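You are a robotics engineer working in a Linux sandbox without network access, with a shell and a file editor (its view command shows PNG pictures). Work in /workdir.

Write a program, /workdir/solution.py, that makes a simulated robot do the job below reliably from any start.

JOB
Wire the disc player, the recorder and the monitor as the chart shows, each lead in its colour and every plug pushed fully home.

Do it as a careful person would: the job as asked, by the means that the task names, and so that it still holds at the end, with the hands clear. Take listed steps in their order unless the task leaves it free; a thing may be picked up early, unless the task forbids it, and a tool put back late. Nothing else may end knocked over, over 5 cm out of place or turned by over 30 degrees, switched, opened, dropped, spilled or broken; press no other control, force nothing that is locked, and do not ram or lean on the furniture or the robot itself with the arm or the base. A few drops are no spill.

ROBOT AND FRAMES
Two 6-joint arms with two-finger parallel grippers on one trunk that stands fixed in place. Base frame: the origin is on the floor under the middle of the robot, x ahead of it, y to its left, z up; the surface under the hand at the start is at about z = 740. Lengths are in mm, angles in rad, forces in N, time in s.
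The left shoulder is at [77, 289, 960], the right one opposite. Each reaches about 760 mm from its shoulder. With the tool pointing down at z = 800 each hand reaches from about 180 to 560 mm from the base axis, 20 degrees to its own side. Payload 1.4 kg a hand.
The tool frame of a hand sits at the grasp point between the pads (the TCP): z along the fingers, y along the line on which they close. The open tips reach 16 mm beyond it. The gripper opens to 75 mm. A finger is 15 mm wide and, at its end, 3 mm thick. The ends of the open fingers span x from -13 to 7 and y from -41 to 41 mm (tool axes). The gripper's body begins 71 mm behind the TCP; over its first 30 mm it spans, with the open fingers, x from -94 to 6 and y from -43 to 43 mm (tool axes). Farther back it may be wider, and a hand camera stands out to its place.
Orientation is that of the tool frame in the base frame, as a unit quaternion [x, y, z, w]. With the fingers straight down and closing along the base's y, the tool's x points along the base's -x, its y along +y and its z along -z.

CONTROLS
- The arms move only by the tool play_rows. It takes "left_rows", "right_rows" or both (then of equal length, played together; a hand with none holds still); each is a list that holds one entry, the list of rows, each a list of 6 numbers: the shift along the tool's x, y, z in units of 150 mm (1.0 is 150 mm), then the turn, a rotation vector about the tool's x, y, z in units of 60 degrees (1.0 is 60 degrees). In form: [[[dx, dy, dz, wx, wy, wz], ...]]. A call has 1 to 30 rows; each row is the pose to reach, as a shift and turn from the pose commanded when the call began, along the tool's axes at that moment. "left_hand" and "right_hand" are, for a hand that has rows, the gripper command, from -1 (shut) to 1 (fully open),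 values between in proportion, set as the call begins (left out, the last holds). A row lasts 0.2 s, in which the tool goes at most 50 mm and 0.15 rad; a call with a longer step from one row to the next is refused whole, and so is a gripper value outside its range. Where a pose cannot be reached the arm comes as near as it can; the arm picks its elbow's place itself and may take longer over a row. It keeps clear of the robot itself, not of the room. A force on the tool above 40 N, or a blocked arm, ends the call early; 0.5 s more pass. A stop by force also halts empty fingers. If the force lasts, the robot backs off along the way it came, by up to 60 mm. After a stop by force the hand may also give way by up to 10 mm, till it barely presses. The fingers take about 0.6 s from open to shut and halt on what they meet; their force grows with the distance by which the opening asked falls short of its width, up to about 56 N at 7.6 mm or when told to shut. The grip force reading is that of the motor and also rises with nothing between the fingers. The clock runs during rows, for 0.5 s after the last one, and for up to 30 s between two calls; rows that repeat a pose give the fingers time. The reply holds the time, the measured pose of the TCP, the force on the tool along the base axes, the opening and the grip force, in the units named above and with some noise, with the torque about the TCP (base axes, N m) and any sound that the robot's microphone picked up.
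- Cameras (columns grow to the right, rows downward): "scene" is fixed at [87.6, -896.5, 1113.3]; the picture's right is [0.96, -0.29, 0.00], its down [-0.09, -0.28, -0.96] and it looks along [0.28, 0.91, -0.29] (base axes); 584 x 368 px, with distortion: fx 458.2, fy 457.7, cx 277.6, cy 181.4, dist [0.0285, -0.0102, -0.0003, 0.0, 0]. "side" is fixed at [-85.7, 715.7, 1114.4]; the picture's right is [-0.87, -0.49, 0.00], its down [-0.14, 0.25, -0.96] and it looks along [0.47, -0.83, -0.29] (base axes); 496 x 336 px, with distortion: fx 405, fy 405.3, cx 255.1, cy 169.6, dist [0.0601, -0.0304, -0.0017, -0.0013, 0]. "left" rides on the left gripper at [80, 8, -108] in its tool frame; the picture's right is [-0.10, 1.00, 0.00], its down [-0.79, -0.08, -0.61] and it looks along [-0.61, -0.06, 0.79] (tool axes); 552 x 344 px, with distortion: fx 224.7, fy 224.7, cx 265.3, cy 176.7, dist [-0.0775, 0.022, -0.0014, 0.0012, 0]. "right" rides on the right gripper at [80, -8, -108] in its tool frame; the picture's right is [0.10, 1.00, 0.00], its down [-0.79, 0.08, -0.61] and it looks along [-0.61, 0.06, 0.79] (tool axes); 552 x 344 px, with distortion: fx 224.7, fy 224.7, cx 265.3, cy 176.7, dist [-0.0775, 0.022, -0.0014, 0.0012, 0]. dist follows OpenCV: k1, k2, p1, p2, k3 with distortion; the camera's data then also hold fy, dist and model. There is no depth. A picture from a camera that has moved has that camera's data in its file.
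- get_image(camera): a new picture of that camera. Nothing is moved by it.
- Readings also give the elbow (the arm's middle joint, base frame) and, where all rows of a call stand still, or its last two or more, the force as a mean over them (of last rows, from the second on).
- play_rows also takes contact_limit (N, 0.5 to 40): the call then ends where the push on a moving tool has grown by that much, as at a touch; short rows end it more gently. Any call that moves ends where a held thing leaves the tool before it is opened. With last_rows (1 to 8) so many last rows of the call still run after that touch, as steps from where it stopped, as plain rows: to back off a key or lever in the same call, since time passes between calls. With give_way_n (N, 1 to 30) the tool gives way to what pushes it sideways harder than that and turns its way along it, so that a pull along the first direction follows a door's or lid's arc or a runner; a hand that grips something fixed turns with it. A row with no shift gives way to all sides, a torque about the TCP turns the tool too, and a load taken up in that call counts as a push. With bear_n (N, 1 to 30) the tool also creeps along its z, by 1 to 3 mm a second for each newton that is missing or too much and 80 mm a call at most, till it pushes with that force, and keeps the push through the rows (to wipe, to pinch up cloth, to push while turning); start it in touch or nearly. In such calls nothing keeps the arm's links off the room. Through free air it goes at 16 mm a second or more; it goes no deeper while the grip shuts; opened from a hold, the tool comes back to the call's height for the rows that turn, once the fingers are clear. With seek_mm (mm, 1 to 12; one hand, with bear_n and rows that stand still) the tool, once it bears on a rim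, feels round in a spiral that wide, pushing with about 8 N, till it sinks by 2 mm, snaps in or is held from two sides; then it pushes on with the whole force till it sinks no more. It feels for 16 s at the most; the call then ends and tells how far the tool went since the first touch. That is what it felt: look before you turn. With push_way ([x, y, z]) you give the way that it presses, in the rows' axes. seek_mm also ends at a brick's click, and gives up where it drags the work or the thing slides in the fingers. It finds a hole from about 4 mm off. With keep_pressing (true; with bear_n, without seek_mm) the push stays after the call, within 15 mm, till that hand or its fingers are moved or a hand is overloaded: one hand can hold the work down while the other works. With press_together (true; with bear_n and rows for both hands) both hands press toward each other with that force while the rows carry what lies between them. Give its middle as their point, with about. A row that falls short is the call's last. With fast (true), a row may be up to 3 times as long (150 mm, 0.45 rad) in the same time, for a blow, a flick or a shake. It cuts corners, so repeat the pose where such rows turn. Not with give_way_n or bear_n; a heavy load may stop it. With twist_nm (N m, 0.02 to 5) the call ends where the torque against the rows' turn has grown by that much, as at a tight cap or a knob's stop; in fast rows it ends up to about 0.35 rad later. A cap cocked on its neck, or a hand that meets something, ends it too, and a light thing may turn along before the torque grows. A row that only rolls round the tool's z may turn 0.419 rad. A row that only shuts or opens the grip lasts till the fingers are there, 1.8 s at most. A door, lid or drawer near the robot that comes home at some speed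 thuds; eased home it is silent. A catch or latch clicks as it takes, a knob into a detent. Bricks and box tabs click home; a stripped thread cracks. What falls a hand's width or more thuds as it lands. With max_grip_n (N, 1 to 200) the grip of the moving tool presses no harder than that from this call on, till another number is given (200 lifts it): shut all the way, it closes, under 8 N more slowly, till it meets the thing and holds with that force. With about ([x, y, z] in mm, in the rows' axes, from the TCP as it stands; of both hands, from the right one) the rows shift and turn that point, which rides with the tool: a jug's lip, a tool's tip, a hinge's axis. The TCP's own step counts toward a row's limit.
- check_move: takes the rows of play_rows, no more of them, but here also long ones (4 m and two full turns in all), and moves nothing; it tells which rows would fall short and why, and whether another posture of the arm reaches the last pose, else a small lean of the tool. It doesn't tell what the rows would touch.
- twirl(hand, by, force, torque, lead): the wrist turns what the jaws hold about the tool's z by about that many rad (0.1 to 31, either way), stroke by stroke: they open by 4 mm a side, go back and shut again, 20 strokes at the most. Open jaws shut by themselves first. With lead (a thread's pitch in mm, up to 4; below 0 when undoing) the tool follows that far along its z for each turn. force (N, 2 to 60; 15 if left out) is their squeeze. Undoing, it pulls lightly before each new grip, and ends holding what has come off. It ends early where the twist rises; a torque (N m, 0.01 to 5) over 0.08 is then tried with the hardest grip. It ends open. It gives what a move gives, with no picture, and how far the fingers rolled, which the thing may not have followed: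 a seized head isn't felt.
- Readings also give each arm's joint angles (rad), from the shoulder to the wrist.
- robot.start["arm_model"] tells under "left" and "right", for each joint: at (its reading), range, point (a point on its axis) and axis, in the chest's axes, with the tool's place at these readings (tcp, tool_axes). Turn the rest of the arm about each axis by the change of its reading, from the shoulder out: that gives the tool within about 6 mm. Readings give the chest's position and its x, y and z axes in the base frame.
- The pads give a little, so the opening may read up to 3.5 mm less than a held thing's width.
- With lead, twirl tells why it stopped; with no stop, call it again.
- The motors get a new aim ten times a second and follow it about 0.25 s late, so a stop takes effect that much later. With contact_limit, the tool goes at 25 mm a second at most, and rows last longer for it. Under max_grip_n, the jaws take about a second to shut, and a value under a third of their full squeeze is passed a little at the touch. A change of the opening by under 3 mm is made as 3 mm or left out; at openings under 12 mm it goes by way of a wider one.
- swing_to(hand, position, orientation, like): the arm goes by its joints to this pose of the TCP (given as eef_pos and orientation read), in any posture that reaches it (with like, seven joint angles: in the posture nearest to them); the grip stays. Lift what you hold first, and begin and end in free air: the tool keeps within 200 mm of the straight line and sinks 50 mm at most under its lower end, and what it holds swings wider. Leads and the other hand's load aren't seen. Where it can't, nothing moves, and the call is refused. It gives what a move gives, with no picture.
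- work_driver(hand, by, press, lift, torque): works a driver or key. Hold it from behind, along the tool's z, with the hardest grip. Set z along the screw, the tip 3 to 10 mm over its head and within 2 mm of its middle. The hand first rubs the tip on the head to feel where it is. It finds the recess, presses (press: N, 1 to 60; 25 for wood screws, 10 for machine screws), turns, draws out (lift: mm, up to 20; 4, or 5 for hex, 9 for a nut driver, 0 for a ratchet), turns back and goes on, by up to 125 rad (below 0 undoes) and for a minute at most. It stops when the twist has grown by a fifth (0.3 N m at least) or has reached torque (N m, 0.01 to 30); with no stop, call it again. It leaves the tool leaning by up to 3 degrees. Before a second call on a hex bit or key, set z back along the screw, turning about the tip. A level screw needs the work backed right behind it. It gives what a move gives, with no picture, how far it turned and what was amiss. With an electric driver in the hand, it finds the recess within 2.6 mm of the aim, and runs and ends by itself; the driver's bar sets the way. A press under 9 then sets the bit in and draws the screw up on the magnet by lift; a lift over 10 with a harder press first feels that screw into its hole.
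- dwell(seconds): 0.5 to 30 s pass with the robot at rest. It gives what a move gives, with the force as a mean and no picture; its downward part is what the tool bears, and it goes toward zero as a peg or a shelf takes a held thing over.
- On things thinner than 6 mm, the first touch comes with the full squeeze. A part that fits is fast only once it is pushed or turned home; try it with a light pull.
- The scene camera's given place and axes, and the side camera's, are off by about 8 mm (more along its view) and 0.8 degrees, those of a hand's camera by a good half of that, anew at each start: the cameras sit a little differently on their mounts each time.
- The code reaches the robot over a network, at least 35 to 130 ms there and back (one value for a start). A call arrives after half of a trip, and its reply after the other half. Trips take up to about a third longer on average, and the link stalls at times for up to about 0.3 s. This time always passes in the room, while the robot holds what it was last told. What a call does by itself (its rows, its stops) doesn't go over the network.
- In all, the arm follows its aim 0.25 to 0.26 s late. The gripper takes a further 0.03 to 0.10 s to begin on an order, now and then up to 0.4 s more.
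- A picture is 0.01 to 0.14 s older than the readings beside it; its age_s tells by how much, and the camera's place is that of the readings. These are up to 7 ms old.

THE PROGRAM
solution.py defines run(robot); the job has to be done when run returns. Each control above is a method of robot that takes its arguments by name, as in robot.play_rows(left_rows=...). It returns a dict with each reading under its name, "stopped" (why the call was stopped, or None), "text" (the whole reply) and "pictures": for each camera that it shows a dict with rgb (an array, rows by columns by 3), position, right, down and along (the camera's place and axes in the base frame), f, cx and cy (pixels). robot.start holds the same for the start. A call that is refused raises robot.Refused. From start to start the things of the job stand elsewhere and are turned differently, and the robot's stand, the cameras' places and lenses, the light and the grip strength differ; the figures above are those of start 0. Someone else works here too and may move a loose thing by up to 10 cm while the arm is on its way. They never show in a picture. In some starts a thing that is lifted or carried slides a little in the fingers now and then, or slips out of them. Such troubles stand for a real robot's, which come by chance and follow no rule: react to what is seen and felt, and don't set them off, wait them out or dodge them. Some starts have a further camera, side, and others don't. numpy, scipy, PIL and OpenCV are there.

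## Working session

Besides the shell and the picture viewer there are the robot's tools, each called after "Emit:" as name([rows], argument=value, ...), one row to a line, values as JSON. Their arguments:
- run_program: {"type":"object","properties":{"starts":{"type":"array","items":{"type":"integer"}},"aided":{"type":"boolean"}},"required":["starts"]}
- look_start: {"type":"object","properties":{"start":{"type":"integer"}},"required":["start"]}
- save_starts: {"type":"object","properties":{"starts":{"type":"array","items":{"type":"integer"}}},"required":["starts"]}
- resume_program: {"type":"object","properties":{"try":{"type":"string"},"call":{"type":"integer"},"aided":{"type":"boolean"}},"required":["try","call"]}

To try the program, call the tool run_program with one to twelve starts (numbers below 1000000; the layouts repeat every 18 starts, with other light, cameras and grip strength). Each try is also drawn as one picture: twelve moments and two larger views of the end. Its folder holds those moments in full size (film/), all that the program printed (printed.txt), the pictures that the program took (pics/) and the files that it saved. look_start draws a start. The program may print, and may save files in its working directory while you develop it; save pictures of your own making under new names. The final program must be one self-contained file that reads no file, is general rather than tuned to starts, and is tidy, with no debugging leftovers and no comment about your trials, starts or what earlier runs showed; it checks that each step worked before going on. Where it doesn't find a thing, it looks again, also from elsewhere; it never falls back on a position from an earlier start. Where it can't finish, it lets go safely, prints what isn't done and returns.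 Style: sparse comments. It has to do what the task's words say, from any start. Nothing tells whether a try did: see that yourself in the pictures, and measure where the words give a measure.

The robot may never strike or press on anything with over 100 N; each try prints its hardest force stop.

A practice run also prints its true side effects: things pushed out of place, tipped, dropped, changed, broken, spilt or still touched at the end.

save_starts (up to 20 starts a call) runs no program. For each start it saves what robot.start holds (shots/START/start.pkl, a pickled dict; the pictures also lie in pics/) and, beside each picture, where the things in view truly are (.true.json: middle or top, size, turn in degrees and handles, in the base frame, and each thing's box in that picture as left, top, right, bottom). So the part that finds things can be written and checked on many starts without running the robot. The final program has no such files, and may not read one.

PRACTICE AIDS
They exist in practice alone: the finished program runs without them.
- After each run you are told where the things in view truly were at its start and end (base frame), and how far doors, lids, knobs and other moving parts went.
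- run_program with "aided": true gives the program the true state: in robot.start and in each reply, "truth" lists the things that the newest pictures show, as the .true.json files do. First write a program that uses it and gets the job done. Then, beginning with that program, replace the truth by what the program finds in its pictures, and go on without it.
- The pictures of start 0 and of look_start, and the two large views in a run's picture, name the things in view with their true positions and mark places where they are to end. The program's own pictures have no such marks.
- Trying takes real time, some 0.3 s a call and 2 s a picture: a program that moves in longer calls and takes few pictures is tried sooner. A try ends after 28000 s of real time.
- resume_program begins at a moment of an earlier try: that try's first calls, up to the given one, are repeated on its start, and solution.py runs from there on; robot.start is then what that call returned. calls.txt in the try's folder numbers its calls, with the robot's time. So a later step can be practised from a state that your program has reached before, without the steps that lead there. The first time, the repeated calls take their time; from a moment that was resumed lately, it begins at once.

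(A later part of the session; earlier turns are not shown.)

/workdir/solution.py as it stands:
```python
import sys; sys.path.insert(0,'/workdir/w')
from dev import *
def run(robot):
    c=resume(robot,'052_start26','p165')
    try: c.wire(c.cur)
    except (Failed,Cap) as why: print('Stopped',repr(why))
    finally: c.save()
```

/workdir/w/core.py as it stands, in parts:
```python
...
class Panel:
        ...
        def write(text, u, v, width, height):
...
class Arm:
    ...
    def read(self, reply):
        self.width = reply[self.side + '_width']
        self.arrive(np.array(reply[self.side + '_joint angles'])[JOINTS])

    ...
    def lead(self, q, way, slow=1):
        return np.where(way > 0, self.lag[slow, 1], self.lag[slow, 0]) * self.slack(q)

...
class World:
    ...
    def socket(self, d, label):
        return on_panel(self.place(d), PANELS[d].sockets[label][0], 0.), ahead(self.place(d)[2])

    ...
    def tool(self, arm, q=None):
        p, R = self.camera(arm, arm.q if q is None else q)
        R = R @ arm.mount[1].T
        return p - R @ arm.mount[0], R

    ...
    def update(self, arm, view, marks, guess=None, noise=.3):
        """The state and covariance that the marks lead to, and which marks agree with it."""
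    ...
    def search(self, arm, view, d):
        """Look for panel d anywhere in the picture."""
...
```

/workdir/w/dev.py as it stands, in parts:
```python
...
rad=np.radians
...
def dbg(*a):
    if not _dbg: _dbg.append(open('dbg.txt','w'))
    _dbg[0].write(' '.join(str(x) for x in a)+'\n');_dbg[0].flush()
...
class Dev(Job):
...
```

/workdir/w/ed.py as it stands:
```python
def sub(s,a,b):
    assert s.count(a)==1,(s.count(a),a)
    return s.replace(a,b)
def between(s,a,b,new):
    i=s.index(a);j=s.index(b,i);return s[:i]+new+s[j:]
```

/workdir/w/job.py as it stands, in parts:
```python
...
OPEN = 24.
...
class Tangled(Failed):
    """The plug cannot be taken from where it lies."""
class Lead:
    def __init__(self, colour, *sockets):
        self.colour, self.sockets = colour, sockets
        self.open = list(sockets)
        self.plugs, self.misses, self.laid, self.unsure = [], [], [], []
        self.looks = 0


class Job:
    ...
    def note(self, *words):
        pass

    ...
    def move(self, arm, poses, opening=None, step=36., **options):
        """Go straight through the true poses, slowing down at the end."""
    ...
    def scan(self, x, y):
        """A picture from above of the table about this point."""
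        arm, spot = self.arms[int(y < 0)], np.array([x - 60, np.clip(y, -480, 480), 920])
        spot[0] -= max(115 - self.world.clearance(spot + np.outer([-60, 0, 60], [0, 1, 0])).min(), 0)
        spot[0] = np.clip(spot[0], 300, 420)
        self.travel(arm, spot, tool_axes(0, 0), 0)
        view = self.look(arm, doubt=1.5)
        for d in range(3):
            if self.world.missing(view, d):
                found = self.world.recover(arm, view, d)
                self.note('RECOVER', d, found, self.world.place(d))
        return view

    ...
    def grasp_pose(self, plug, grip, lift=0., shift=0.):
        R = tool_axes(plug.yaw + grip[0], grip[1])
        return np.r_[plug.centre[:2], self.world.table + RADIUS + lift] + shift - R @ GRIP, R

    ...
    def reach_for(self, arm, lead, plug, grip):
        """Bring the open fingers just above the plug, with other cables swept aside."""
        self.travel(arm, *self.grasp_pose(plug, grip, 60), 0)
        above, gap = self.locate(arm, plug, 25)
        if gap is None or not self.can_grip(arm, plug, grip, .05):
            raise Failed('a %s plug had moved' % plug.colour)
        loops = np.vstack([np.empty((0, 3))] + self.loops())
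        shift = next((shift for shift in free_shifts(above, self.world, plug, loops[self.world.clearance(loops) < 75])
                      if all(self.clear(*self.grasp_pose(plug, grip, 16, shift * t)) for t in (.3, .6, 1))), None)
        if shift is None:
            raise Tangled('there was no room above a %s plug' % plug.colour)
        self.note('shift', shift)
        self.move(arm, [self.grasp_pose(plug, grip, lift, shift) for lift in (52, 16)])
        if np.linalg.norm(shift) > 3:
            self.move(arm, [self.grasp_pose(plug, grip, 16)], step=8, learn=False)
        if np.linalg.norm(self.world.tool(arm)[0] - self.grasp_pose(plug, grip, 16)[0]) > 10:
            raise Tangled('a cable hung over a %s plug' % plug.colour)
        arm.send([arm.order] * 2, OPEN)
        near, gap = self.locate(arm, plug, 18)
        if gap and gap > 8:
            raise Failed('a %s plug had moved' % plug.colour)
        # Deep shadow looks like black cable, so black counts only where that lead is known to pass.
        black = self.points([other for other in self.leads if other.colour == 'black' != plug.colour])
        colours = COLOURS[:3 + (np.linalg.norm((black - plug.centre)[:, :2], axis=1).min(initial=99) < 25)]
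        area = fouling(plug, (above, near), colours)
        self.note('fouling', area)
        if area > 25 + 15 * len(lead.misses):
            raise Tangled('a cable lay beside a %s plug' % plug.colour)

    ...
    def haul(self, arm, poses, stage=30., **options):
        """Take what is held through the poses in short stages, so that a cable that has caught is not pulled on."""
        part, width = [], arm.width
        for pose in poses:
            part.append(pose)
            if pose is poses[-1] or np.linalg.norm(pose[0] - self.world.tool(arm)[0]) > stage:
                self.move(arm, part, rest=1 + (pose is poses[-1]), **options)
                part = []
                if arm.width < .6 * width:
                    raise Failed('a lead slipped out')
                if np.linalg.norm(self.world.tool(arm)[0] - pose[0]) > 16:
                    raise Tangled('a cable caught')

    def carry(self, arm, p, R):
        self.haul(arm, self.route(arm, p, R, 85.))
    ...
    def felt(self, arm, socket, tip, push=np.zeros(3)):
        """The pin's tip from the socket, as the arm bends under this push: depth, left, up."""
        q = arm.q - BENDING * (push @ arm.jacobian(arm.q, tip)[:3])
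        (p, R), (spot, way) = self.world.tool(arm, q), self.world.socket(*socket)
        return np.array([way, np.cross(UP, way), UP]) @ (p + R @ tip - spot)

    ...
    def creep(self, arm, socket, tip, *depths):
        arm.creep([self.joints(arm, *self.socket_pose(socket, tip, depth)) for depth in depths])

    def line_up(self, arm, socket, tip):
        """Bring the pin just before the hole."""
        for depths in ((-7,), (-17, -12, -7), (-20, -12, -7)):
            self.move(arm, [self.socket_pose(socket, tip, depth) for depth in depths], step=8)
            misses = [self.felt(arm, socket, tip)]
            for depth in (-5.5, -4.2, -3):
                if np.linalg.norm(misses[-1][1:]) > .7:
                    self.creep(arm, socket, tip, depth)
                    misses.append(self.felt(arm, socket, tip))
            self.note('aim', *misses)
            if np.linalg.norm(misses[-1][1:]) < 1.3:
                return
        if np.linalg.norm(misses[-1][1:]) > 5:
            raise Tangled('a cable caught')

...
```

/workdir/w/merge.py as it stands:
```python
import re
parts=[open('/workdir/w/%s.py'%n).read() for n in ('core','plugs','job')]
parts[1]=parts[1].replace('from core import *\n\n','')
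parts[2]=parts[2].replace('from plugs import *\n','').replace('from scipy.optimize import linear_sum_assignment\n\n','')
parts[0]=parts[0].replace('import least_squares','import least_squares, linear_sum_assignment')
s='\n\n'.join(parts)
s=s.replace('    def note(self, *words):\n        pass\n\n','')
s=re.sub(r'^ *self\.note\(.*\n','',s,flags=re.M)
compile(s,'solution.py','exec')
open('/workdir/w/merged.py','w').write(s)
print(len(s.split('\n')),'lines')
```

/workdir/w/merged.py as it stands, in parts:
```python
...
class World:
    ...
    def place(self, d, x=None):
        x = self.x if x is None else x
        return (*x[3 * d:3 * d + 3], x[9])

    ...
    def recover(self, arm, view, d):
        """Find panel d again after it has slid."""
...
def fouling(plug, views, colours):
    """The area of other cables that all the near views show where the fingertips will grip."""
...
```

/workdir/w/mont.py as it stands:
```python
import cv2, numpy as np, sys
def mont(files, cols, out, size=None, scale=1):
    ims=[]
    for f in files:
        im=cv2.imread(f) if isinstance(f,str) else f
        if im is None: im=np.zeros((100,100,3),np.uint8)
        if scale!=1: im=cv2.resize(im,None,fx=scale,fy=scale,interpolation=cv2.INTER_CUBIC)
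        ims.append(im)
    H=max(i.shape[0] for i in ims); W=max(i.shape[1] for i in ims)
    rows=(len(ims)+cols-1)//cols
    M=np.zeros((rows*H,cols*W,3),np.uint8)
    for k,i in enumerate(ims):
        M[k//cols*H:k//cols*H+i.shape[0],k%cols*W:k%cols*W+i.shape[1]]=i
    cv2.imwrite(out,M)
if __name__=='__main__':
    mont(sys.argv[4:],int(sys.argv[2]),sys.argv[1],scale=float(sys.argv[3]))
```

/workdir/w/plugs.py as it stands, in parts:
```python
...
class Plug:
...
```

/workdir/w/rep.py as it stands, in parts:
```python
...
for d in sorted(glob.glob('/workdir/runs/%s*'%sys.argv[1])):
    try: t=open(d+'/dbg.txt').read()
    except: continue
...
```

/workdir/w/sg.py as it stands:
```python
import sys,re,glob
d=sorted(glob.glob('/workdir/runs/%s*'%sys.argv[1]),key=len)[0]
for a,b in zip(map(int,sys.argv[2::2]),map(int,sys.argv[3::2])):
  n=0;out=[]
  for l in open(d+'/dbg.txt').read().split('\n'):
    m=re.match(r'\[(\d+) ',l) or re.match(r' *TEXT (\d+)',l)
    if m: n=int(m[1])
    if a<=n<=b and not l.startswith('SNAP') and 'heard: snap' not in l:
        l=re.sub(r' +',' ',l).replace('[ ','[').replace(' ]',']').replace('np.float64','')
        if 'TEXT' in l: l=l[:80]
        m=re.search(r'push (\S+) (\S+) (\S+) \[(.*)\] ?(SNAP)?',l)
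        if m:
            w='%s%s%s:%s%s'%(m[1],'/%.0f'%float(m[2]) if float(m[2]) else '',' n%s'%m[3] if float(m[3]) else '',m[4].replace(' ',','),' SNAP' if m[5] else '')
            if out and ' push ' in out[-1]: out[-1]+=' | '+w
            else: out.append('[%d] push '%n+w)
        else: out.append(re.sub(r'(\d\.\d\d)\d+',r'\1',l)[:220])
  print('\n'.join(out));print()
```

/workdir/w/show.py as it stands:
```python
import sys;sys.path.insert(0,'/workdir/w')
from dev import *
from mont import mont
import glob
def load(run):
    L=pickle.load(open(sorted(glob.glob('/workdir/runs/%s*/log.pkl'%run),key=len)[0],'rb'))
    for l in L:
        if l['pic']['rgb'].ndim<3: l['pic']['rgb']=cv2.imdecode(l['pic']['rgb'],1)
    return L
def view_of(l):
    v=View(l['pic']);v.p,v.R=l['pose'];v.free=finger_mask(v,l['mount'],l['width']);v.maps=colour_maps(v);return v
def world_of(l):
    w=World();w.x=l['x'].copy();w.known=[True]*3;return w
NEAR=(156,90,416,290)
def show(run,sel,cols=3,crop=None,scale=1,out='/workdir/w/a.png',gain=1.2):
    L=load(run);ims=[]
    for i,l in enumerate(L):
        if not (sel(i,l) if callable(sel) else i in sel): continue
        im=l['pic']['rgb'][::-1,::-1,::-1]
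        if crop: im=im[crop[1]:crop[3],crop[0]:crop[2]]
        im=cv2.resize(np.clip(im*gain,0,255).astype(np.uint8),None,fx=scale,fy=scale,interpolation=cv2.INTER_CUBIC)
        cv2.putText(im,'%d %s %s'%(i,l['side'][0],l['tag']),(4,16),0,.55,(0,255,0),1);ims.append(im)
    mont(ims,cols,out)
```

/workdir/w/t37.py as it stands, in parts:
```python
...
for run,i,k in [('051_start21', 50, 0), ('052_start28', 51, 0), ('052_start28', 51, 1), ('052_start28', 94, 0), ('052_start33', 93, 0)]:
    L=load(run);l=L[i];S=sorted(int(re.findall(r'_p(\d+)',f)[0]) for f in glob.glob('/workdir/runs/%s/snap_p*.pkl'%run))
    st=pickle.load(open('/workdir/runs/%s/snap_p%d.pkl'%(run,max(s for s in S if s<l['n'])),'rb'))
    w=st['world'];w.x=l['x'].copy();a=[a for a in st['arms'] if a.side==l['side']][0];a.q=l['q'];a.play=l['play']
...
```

Emit:
resume_program(try="052_start26", call=165, aided=true)

```text
start 26: the program ran to its end; ended at 598 s after 171 calls; force stops 0; side effects: none; picture: runs/053_start26/film.png
truly, at the start (base frame, mm): yellow lead middle [389.0, 353.0, 743.0]; yellow plug middle [495.0, 392.0, 746.0], turned -91.0 degrees; yellow plug middle [494.0, 312.0, 746.0], turned -91.0 degrees; white lead middle [354.0, 77.0, 743.0]; white plug middle [446.0, 136.0, 746.0], turned -78.0 degrees; white plug middle [462.0, 58.0, 746.0], turned -78.0 degrees; red lead middle [381.0, 219.0, 743.0]; red plug middle [486.0, 256.0, 746.0], turned -91.0 degrees; red plug middle [485.0, 176.0, 746.0], turned -91.0 degrees; black lead middle [317.0, -68.0, 743.0]; black plug middle [404.0, -6.0, 746.0], turned -76.0 degrees; black plug middle [423.0, -84.0, 746.0], turned -76.0 degrees; yellow lead middle [327.0, -214.0, 744.0]; yellow plug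 middle [446.0, -195.0, 746.0], turned -98.0 degrees; yellow plug middle [413.0, -265.0, 746.0], turned -92.0 degrees; white lead middle [348.0, -196.0, 743.0]
truly, at the end (base frame, mm): yellow lead middle [464.0, 267.0, 768.0]; yellow plug middle [536.0, 170.0, 785.0], turned -91.0 degrees; yellow plug middle [538.0, 349.0, 785.0], turned -92.0 degrees; white lead middle [448.0, 209.0, 764.0]; white plug middle [537.0, 309.0, 785.0], turned -91.0 degrees; white plug middle [536.0, 130.0, 785.0], turned -90.0 degrees; red lead middle [448.0, 190.0, 761.0]; red plug middle [536.0, 269.0, 785.0], turned -92.0 degrees; red plug middle [536.0, 90.0, 785.0], turned -90.0 degrees; black lead middle [317.0, -68.0, 743.0]; black plug middle [404.0, -6.0, 746.0], turned -76.0 degrees; black plug middle [423.0, -84.0, 746.0], turned -76.0 degrees; yellow lead middle [327.0, -214.0, 744.0]; yellow plug middle [446.0, -195.0, 746.0], turned -98.0 degrees; yellow plug middle [413.0, -265.0, 746.0], turned -92.0 degrees; white lead middle [348.0, -196.0, 743.0]
Trying again: the fingers did not get down beside a yellow lead
Trying again: a yellow plug had moved
Trying again: a yellow plug had moved
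```

```bash
cd /workdir/w; python3 sg.py 053_start26 160 290 | cut -c1-170 | head -70; python3 -c "
from show import *
show('053_start26',range(0,12),4,None,.8)"
```

```text
[165 #-1] ==== lead yellow ((0, 'VIDEO OUT'), (1, 'VIDEO IN')) t 0
[167 #0] refind [<yellow 473 398 0° w0.68>, <yellow 473 318 -1° w0.68>]
[167 #0] next connect <yellow 473 318 -1° w1.39> False left [0. 28.] ((1, 'VIDEO IN'),)
[169 #1] seen [<yellow 472 318 0° w0.71>]
[169 #1] shift [-8. 12. 0.]
[173 #2] look locate left 0 jump [0.2 -0.5 -0.3]
[173 #2] seen [<yellow 476 314 -1° w0.45>]
[173 #2] fouling 0
[174 #2] move left [471.5 313.6 773.6] err [-5.6 15.8 -1.]
[174 #2] CENTRE -16.32 0.0
[175 #2] move left [471.4 299.6 773.6] err [-5. 27.1 -0.7]
[175 #2] CENTRE -15.74 -14.0
[176 #2] move left [471.4 299.6 773.6] err [-5.9 26.9 -0.9]
[176 #2] CENTRE -13.06 -14.0
[177 #2] move left [471.4 299.6 755.1] err [-4.4 26.1 15.1]
[177 #2] FAILED the fingers did not get down beside a yellow lead
[182 #3] refind [<yellow 473 398 -0° w0.65>, <yellow 473 318 -1° w0.60>]
[182 #3] next connect <yellow 473 398 -0° w1.02> False left [0. 28.] ((1, 'VIDEO IN'),)
[184 #4] seen [<yellow 472 398 -2° w0.71>]
[184 #4] shift [0. 0. 0.]
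[187 #5] seen [<yellow 476 398 -0° w0.47>]
[187 #5] fouling 8
[189 #5] held [-0.4 -2.4 13.1] 11.2
[199 #6] tip -0.5
[207 #8] aim [-6.5 1.1 -1.1] [-3.8 -0.3 0.9] [-4.4 1. -0.4] [-0.9 -0.4 5.1]
[211 #8] aim [-7.3 1.8 -0.5] [-2.4 -1.1 1.4] [-6.3 0.9 -0.5] [-0.1 -0.8 4.3]
[214 #8] aim [-7.9 1.9 0.2] [-4.9 -0. 0.8] [-5.4 -0. -0.6]
[216] push 3:2.6,0.1,-0.1 | 7:7.2,0.5,0.5
[217 #8] ENTER yellow (1, 'VIDEO IN') (0, 0) 7.2 True
[218] push 9 n-0.10:11.3,1.1,1.1 SNAP
[219 #8] RESULT (1, 'VIDEO IN') heard
[225 #10] refind [<yellow 463 289 24° w0.25>, <yellow 437 271 -134° w0.18>]
[227 #11] refind [<yellow 448 280 36° w1.03>]
[227 #11] next connect <yellow 448 280 36° w1.39> False left [0. 28.] ((0, 'VIDEO OUT'),)
[229 #12] seen []
[229 #12] FAILED a yellow plug had moved
[234 #13] refind [<yellow 465 289 22° w0.21>, <yellow 438 271 -133° w0.19>]
[236 #14] refind [<yellow 452 283 35° w0.94>]
[236 #14] next connect <yellow 452 283 35° w1.39> False left [0. 28.] ((0, 'VIDEO OUT'),)
[238 #15] seen []
[238 #15] FAILED a yellow plug had moved
[243 #16] refind [<yellow 437 270 -135° w0.26>, <yellow 465 288 20° w0.18>]
[245 #17] refind [<yellow 447 280 37° w1.11>]
[245 #17] next lay_anew <yellow 447 280 37° w1.39> <yellow 343 168 66° w0.00> left [180. 28.] (<yellow 396 65 99° w0.00>, <yellow 422 216 70° w0.00>)
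[250 #17] held [2.4 -1.9 12.9] 1.7
[258 #18] refind [<yellow 364 202 142° w0.79>, <yellow 432 -190 -10° w0.34>]
[258 #18] next lay_anew <yellow 364 202 142° w1.39> False left [180. 0.] (<yellow 376 86 40° w0.00>, <yellow 376 86 40° w0.00>)
[260 #19] seen [<yellow 361 204 141° w0.92>]
[260 #19] shift [-0.9 -4.4 0.]
[264 #20] look locate left 2 jump [0.2 -0.7 -0.2]
[264 #20] seen [<yellow 361 204 142° w0.63>]
[264 #20] fouling 0
[266 #20] held [1.6 0.9 9.4] 11.5
[279 #21] refind [<yellow 370 100 90° w0.74>, <yellow 433 -189 -10° w0.44>, <yellow 400 -260 -2° w0.36>]
[279 #21] next lay_anew <yellow 370 100 90° w1.39> False left [180. 0.] (<yellow 437 356 80° w0.00>, <yellow 437 356 80° w0.00>)
[281 #22] seen [<yellow 369 103 90° w0.85>]
[281 #22] shift [0. 0. 0.]
[284 #23] seen [<yellow 369 102 90° w0.81>]
[284 #23] fouling 0
[286 #23] held [0.3 0.2 9.1] 11.5
```

View /workdir/w/a.png

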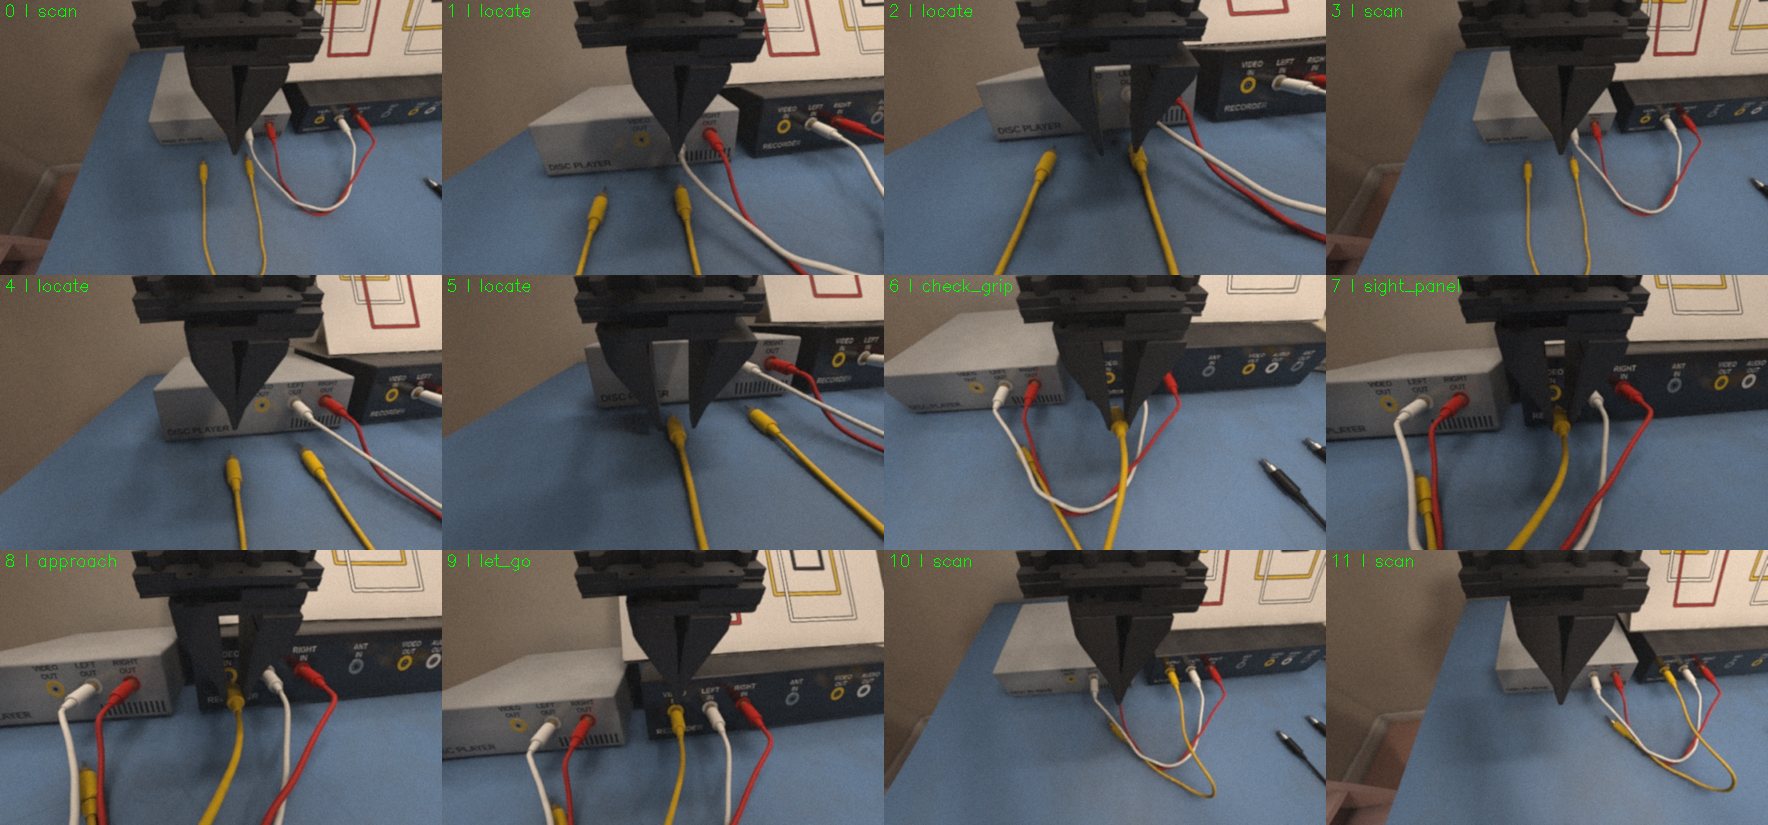

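```bash
cd /workdir/w; cat > t38.py <<'EOF'
from show import *
import re,collections
rows=[]
for d in sorted(glob.glob('/workdir/runs/04[4-9]_*')+glob.glob('/workdir/runs/05[0-2]_*')):
    run=d.split('/')[-1]
    try: t=open(d+'/dbg.txt').read()
    except: continue
    for blk in t.split('==== lead ')[1:]:
        L=blk.split('\n');col=L[0].split()[0];socks=eval(re.findall(r'(\(\(.*\)\))',L[0])[0])
        steps=[];ref=None
        for l in L:
            if ' refind ' in l: ref=[(int(a),int(b)) for a,b in re.findall(r'<\w+ (-?\d+) (-?\d+) ',l)]
            m=re.search(r'\[(\d+) .*next (\w+) <\w+ (-?\d+) (-?\d+) ',l)
            if m: steps.append(dict(n=int(m[1]),kind=m[2],p=(int(m[3]),int(m[4])),ref=ref,line=l,ok=False))
            if 'RESULT' in l and steps: steps[-1]['ok']=True
        oks=[i for i,s in enumerate(steps) if s['ok']]
        if not oks: continue
        s=steps[oks[0]];sock=eval(re.findall(r"(\(\d, '[A-Z ]+'\))",s['line'])[0])
        o=[q for q in s['ref'] if np.hypot(*np.subtract(q,s['p']))>12]
        if not o: continue
        mate=min(o,key=lambda q:np.hypot(*np.subtract(q,s['p'])))
        S=[int(re.findall(r'_p(\d+)',f)[0]) for f in glob.glob(d+'/snap_p*.pkl')]
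        if not S: continue
        w=pickle.load(open(d+'/snap_p%d.pkl'%max(k for k in S if k<s['n']),'rb'))['world']
        side=1 if sock==socks[0] else -1;spot=w.socket(*sock)[0]
        crossed=side*(s['p'][1]-mate[1])<0;beyond=side*(spot[1]-mate[1])
        rows.append((crossed,beyond<45,oks[0],len(steps)-oks[0]-1,len(oks),run,col,socks[0][0],side,int(beyond)))
for k in ((0,0),(0,1),(1,0),(1,1)):
    r=[x for x in rows if x[:2]==k];print('crossed,near',k,len(r),'after',collections.Counter(x[3] for x in r),'unfinished',sum(x[4]<2 for x in r))
for r in rows:
    if r[0] or r[1] or r[3]>2: print(r)
EOF
python3 t38.py
```

```text
crossed,near (0, 0) 120 after Counter({1: 98, 3: 9, 2: 4, 7: 4, 6: 2, 4: 1, 0: 1, 5: 1}) unfinished 7
crossed,near (0, 1) 8 after Counter({2: 3, 1: 2, 6: 1, 3: 1, 5: 1}) unfinished 0
crossed,near (1, 0) 3 after Counter({1: 2, 3: 1}) unfinished 0
crossed,near (1, 1) 0 after Counter() unfinished 0
(False, np.False_, 0, 3, 2, '049_start20', 'black', 1, -1, 369)
(False, np.True_, 1, 2, 2, '049_start32', 'white', 0, -1, -16)
(False, np.False_, 1, 6, 1, '049_start32', 'white', 1, -1, 140)
(False, np.False_, 1, 3, 2, '050_start35', 'red', 0, 1, 59)
(False, np.False_, 0, 3, 2, '050_start43', 'white', 0, 1, 252)
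(False, np.False_, 0, 7, 1, '050_start43', 'red', 0, -1, 185)
(False, np.False_, 0, 7, 2, '050_start43', 'yellow', 0, 1, 136)
(False, np.False_, 4, 3, 1, '050_start49', 'red', 0, -1, 104)
(False, np.False_, 0, 4, 2, '050_start50', 'yellow', 0, 1, 45)
(True, np.False_, 0, 1, 2, '050_start50', 'black', 1, -1, 142)
(False, np.False_, 0, 3, 2, '051_start18', 'white', 0, 1, 353)
(False, np.False_, 0, 7, 2, '051_start18', 'yellow', 1, 1, 365)
(False, np.True_, 0, 1, 2, '051_start22', 'white', 0, -1, -97)
(False, np.True_, 0, 6, 2, '051_start23', 'yellow', 1, -1, -45)
(True, np.False_, 1, 1, 2, '052_start26', 'yellow', 0, -1, 140)
(False, np.False_, 0, 5, 2, '052_start26', 'yellow', 1, -1, 69)
(False, np.False_, 0, 7, 1, '052_start26', 'white', 1, -1, 146)
(True, np.False_, 0, 3, 2, '052_start27', 'white', 0, 1, 174)
(False, np.True_, 1, 3, 2, '052_start28', 'red', 0, 1, 31)
(False, np.False_, 0, 3, 2, '052_start28', 'yellow', 0, 1, 209)
(False, np.True_, 1, 5, 2, '052_start29', 'yellow', 1, -1, -42)
(False, np.False_, 0, 3, 2, '052_start30', 'yellow', 1, -1, 86)
(False, np.False_, 3, 3, 2, '052_start30', 'white', 1, 1, 117)
(False, np.False_, 0, 3, 2, '052_start33', 'white', 0, 1, 261)
(False, np.False_, 1, 6, 1, '052_start34', 'red', 0, -1, 179)
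(False, np.True_, 0, 2, 2, '052_start34', 'black', 1, 1, -50)
(False, np.True_, 1, 2, 2, '052_start34', 'yellow', 1, -1, -23)
(False, np.True_, 1, 1, 2, '052_start38', 'black', 1, 1, -139)
```

```bash
cd /workdir/w; cat > e8.py <<'EOF'
from ed import *
s=open('job.py').read()
s=between(s,'''        aside, shifts = ahead''','''        p, R = self.world.tool(arm)
        if p[2] - self.grasp''','''        self.move(arm, [self.grasp_pose(spot, grip, lift) for lift in (11, -2.5)], step=6, learn=False)
''')
open('job.py','w').write(s)
EOF
python3 e8.py
cat > t39.py <<'EOF'
from show import *
import re,collections
def depth(j,p,R,ss):
    sockets=[j.world.socket(*s) for lead in j.leads for s in lead.sockets if s not in lead.open]
    if not sockets: return -99
    x,y,z=((np.reshape([spot-way*s for spot,way in sockets for s in ss],(-1,3))-p)@R).T
    front,thick=np.interp(-z,-FINGER_FRONT[:,2],FINGER_FRONT[:,0]),np.interp(-z,*(FINGER_BACK*[0,1,-1]).T[:0:-1])
    return np.min([x-front+4,14-x,OPEN/2+thick+3-abs(y),15-z],0).max()
for d in sorted(glob.glob('/workdir/runs/04[7-9]_*')+glob.glob('/workdir/runs/05[0-2]_*')):
    run=d.split('/')[-1];t=open(d+'/dbg.txt').read()
    for blk in t.split('SNAP p')[1:]:
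        n=int(blk.split()[0]);m=re.search(r'next (\w+) <\w+ (-?\d+) (-?\d+) (-?\d+)° w\S+ False \w+ \[ *(\S+) +(\S+)\]',blk)
        if not m: continue
        j=Dev.__new__(Dev);j.__dict__.update(pickle.load(open(d+'/snap_p%d.pkl'%n,'rb')))
        pl=Plug('red',np.array([float(m[2]),float(m[3]),746]),rad(float(m[4])));pose=j.grasp_pose(pl,rad([float(m[5]),float(m[6])]))
        a=[round(depth(j,*pose,ss)) for ss in ((5,15,25,35),(45,),(55,),(65,))]
        f=re.search('FAILED (.*)',blk.split('held')[0])
        if max(a[:3])>-2: print(run,n,a,f[1] if f else 'ok')
EOF
python3 t39.py
```

```text
049_start32 527 [-11, -1, 10, 16] ok
049_start32 549 [-3, 7, 17, 22] a white plug had moved
049_start32 558 [-3, 7, 17, 25] a white plug had moved
049_start32 564 [-5, 5, 15, 23] a white plug had moved
049_start32 570 [-3, 7, 17, 24] a white plug had moved
049_start32 576 [-3, 7, 17, 25] a white plug had moved
049_start32 582 [-4, 6, 16, 23] a white plug had moved
049_start32 588 [-4, 6, 16, 24] ok
049_start32 600 [-17, -7, 3, 12] a white plug had moved
050_start43 297 [-5, 5, 15, 20] a cable lay beside a red plug
050_start43 329 [-2, 3, 8, 13] ok
050_start43 352 [-15, -8, 5, 17] the fingers did not get down beside a red lead
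050_start43 600 [-17, -9, 0, 8] the fingers did not get down beside a red lead
050_start43 614 [-16, -8, 1, 10] ok
050_start49 153 [-1, 3, 7, 1] the fingers did not get down beside a red lead
051_start18 319 [-23, -10, 0, 4] ok
051_start23 408 [-9, 0, 5, 11] the fingers did not get down beside a yellow lead
051_start67 205 [0, 2, 5, 8] ok
052_start26 165 [-14, -2, 11, 24] the fingers did not get down beside a yellow lead
052_start26 211 [-11, -4, 3, 11] ok
052_start29 428 [-8, 5, 18, 24] the fingers did not get down beside a yellow lead
052_start29 479 [-3, 6, 16, 12] a cable hung over a yellow plug
052_start29 523 [-2, 2, -1, -5] ok
052_start34 369 [-9, 1, 6, 10] a black plug had moved
052_start34 380 [-8, 3, 11, 15] ok
```

```bash
cd /workdir/w; cat > e9.py <<'EOF'
from ed import *
s=open('job.py').read()
s=sub(s,'''                found = self.world.recover(arm, view, d)
                self.note('RECOVER', d, found, self.world.place(d))
''','''                self.world.recover(arm, view, d)
                self.note('RECOVER', d, self.world.place(d))
''')
s=between(s,'''            misses = [self.felt''','''            raise Tangled('a cable caught')

    def press''','''            for depth in (-5.5, -4.2, -3):
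                if np.linalg.norm(self.felt(arm, socket, tip)[1:]) > .7:
                    self.creep(arm, socket, tip, depth)
            miss = np.linalg.norm(self.felt(arm, socket, tip)[1:])
            self.note('aim', self.felt(arm, socket, tip))
            if miss < 1.3:
                return
        if miss > 5:
''')
s=sub(s,'''        area = fouling(plug, (above, near), colours)
        self.note('fouling', area)
        if area > 25 + 15 * len(lead.misses):
''','''        self.note('fouling', fouling(plug, (above, near), colours))
        if fouling(plug, (above, near), colours) > 25 + 15 * len(lead.misses):
''')
s=sub(s,'''        self.looks = 0

''','''        self.looks = 0

''')
open('job.py','w').write(s)
EOF
python3 e9.py; python3 merge.py; cp merged.py ../solution.py; cat > lint.py <<'EOF'
import ast,sys,collections
src=open(sys.argv[1]).read();T=ast.parse(src)
for f in ast.walk(T):
    if isinstance(f,ast.FunctionDef):
        st={n.id for n in ast.walk(f) if isinstance(n,ast.Name) and isinstance(n.ctx,ast.Store)}|{a.arg for a in f.args.args}
        ld={n.id for n in ast.walk(f) if isinstance(n,ast.Name) and isinstance(n.ctx,ast.Load)}
        u=st-ld-{'_','self'}
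        if u: print('unused',f.name,u)
names=collections.Counter([n.id for n in ast.walk(T) if isinstance(n,ast.Name) and isinstance(n.ctx,ast.Load)]+[n.attr for n in ast.walk(T) if isinstance(n,ast.Attribute) and isinstance(n.ctx,ast.Load)])
for n in ast.walk(T):
    k=n.name if isinstance(n,(ast.FunctionDef,ast.ClassDef)) else n.attr if isinstance(n,ast.Attribute) and isinstance(n.ctx,ast.Store) else n.id if isinstance(n,ast.Name) and isinstance(n.ctx,ast.Store) else None
    if k and not names[k] and k not in('run','__init__','_'): print('never used',k,n.lineno)
print('longest',max(map(len,src.split('\n'))),sum(len(l)>125 for l in src.split('\n')))
EOF
python3 lint.py merged.py; grep -n "note\|open(" merged.py
```

```text
1632 lines
longest 133 7
1164:        """Look again for the lead's loose plugs, and note where the others lie now."""
```

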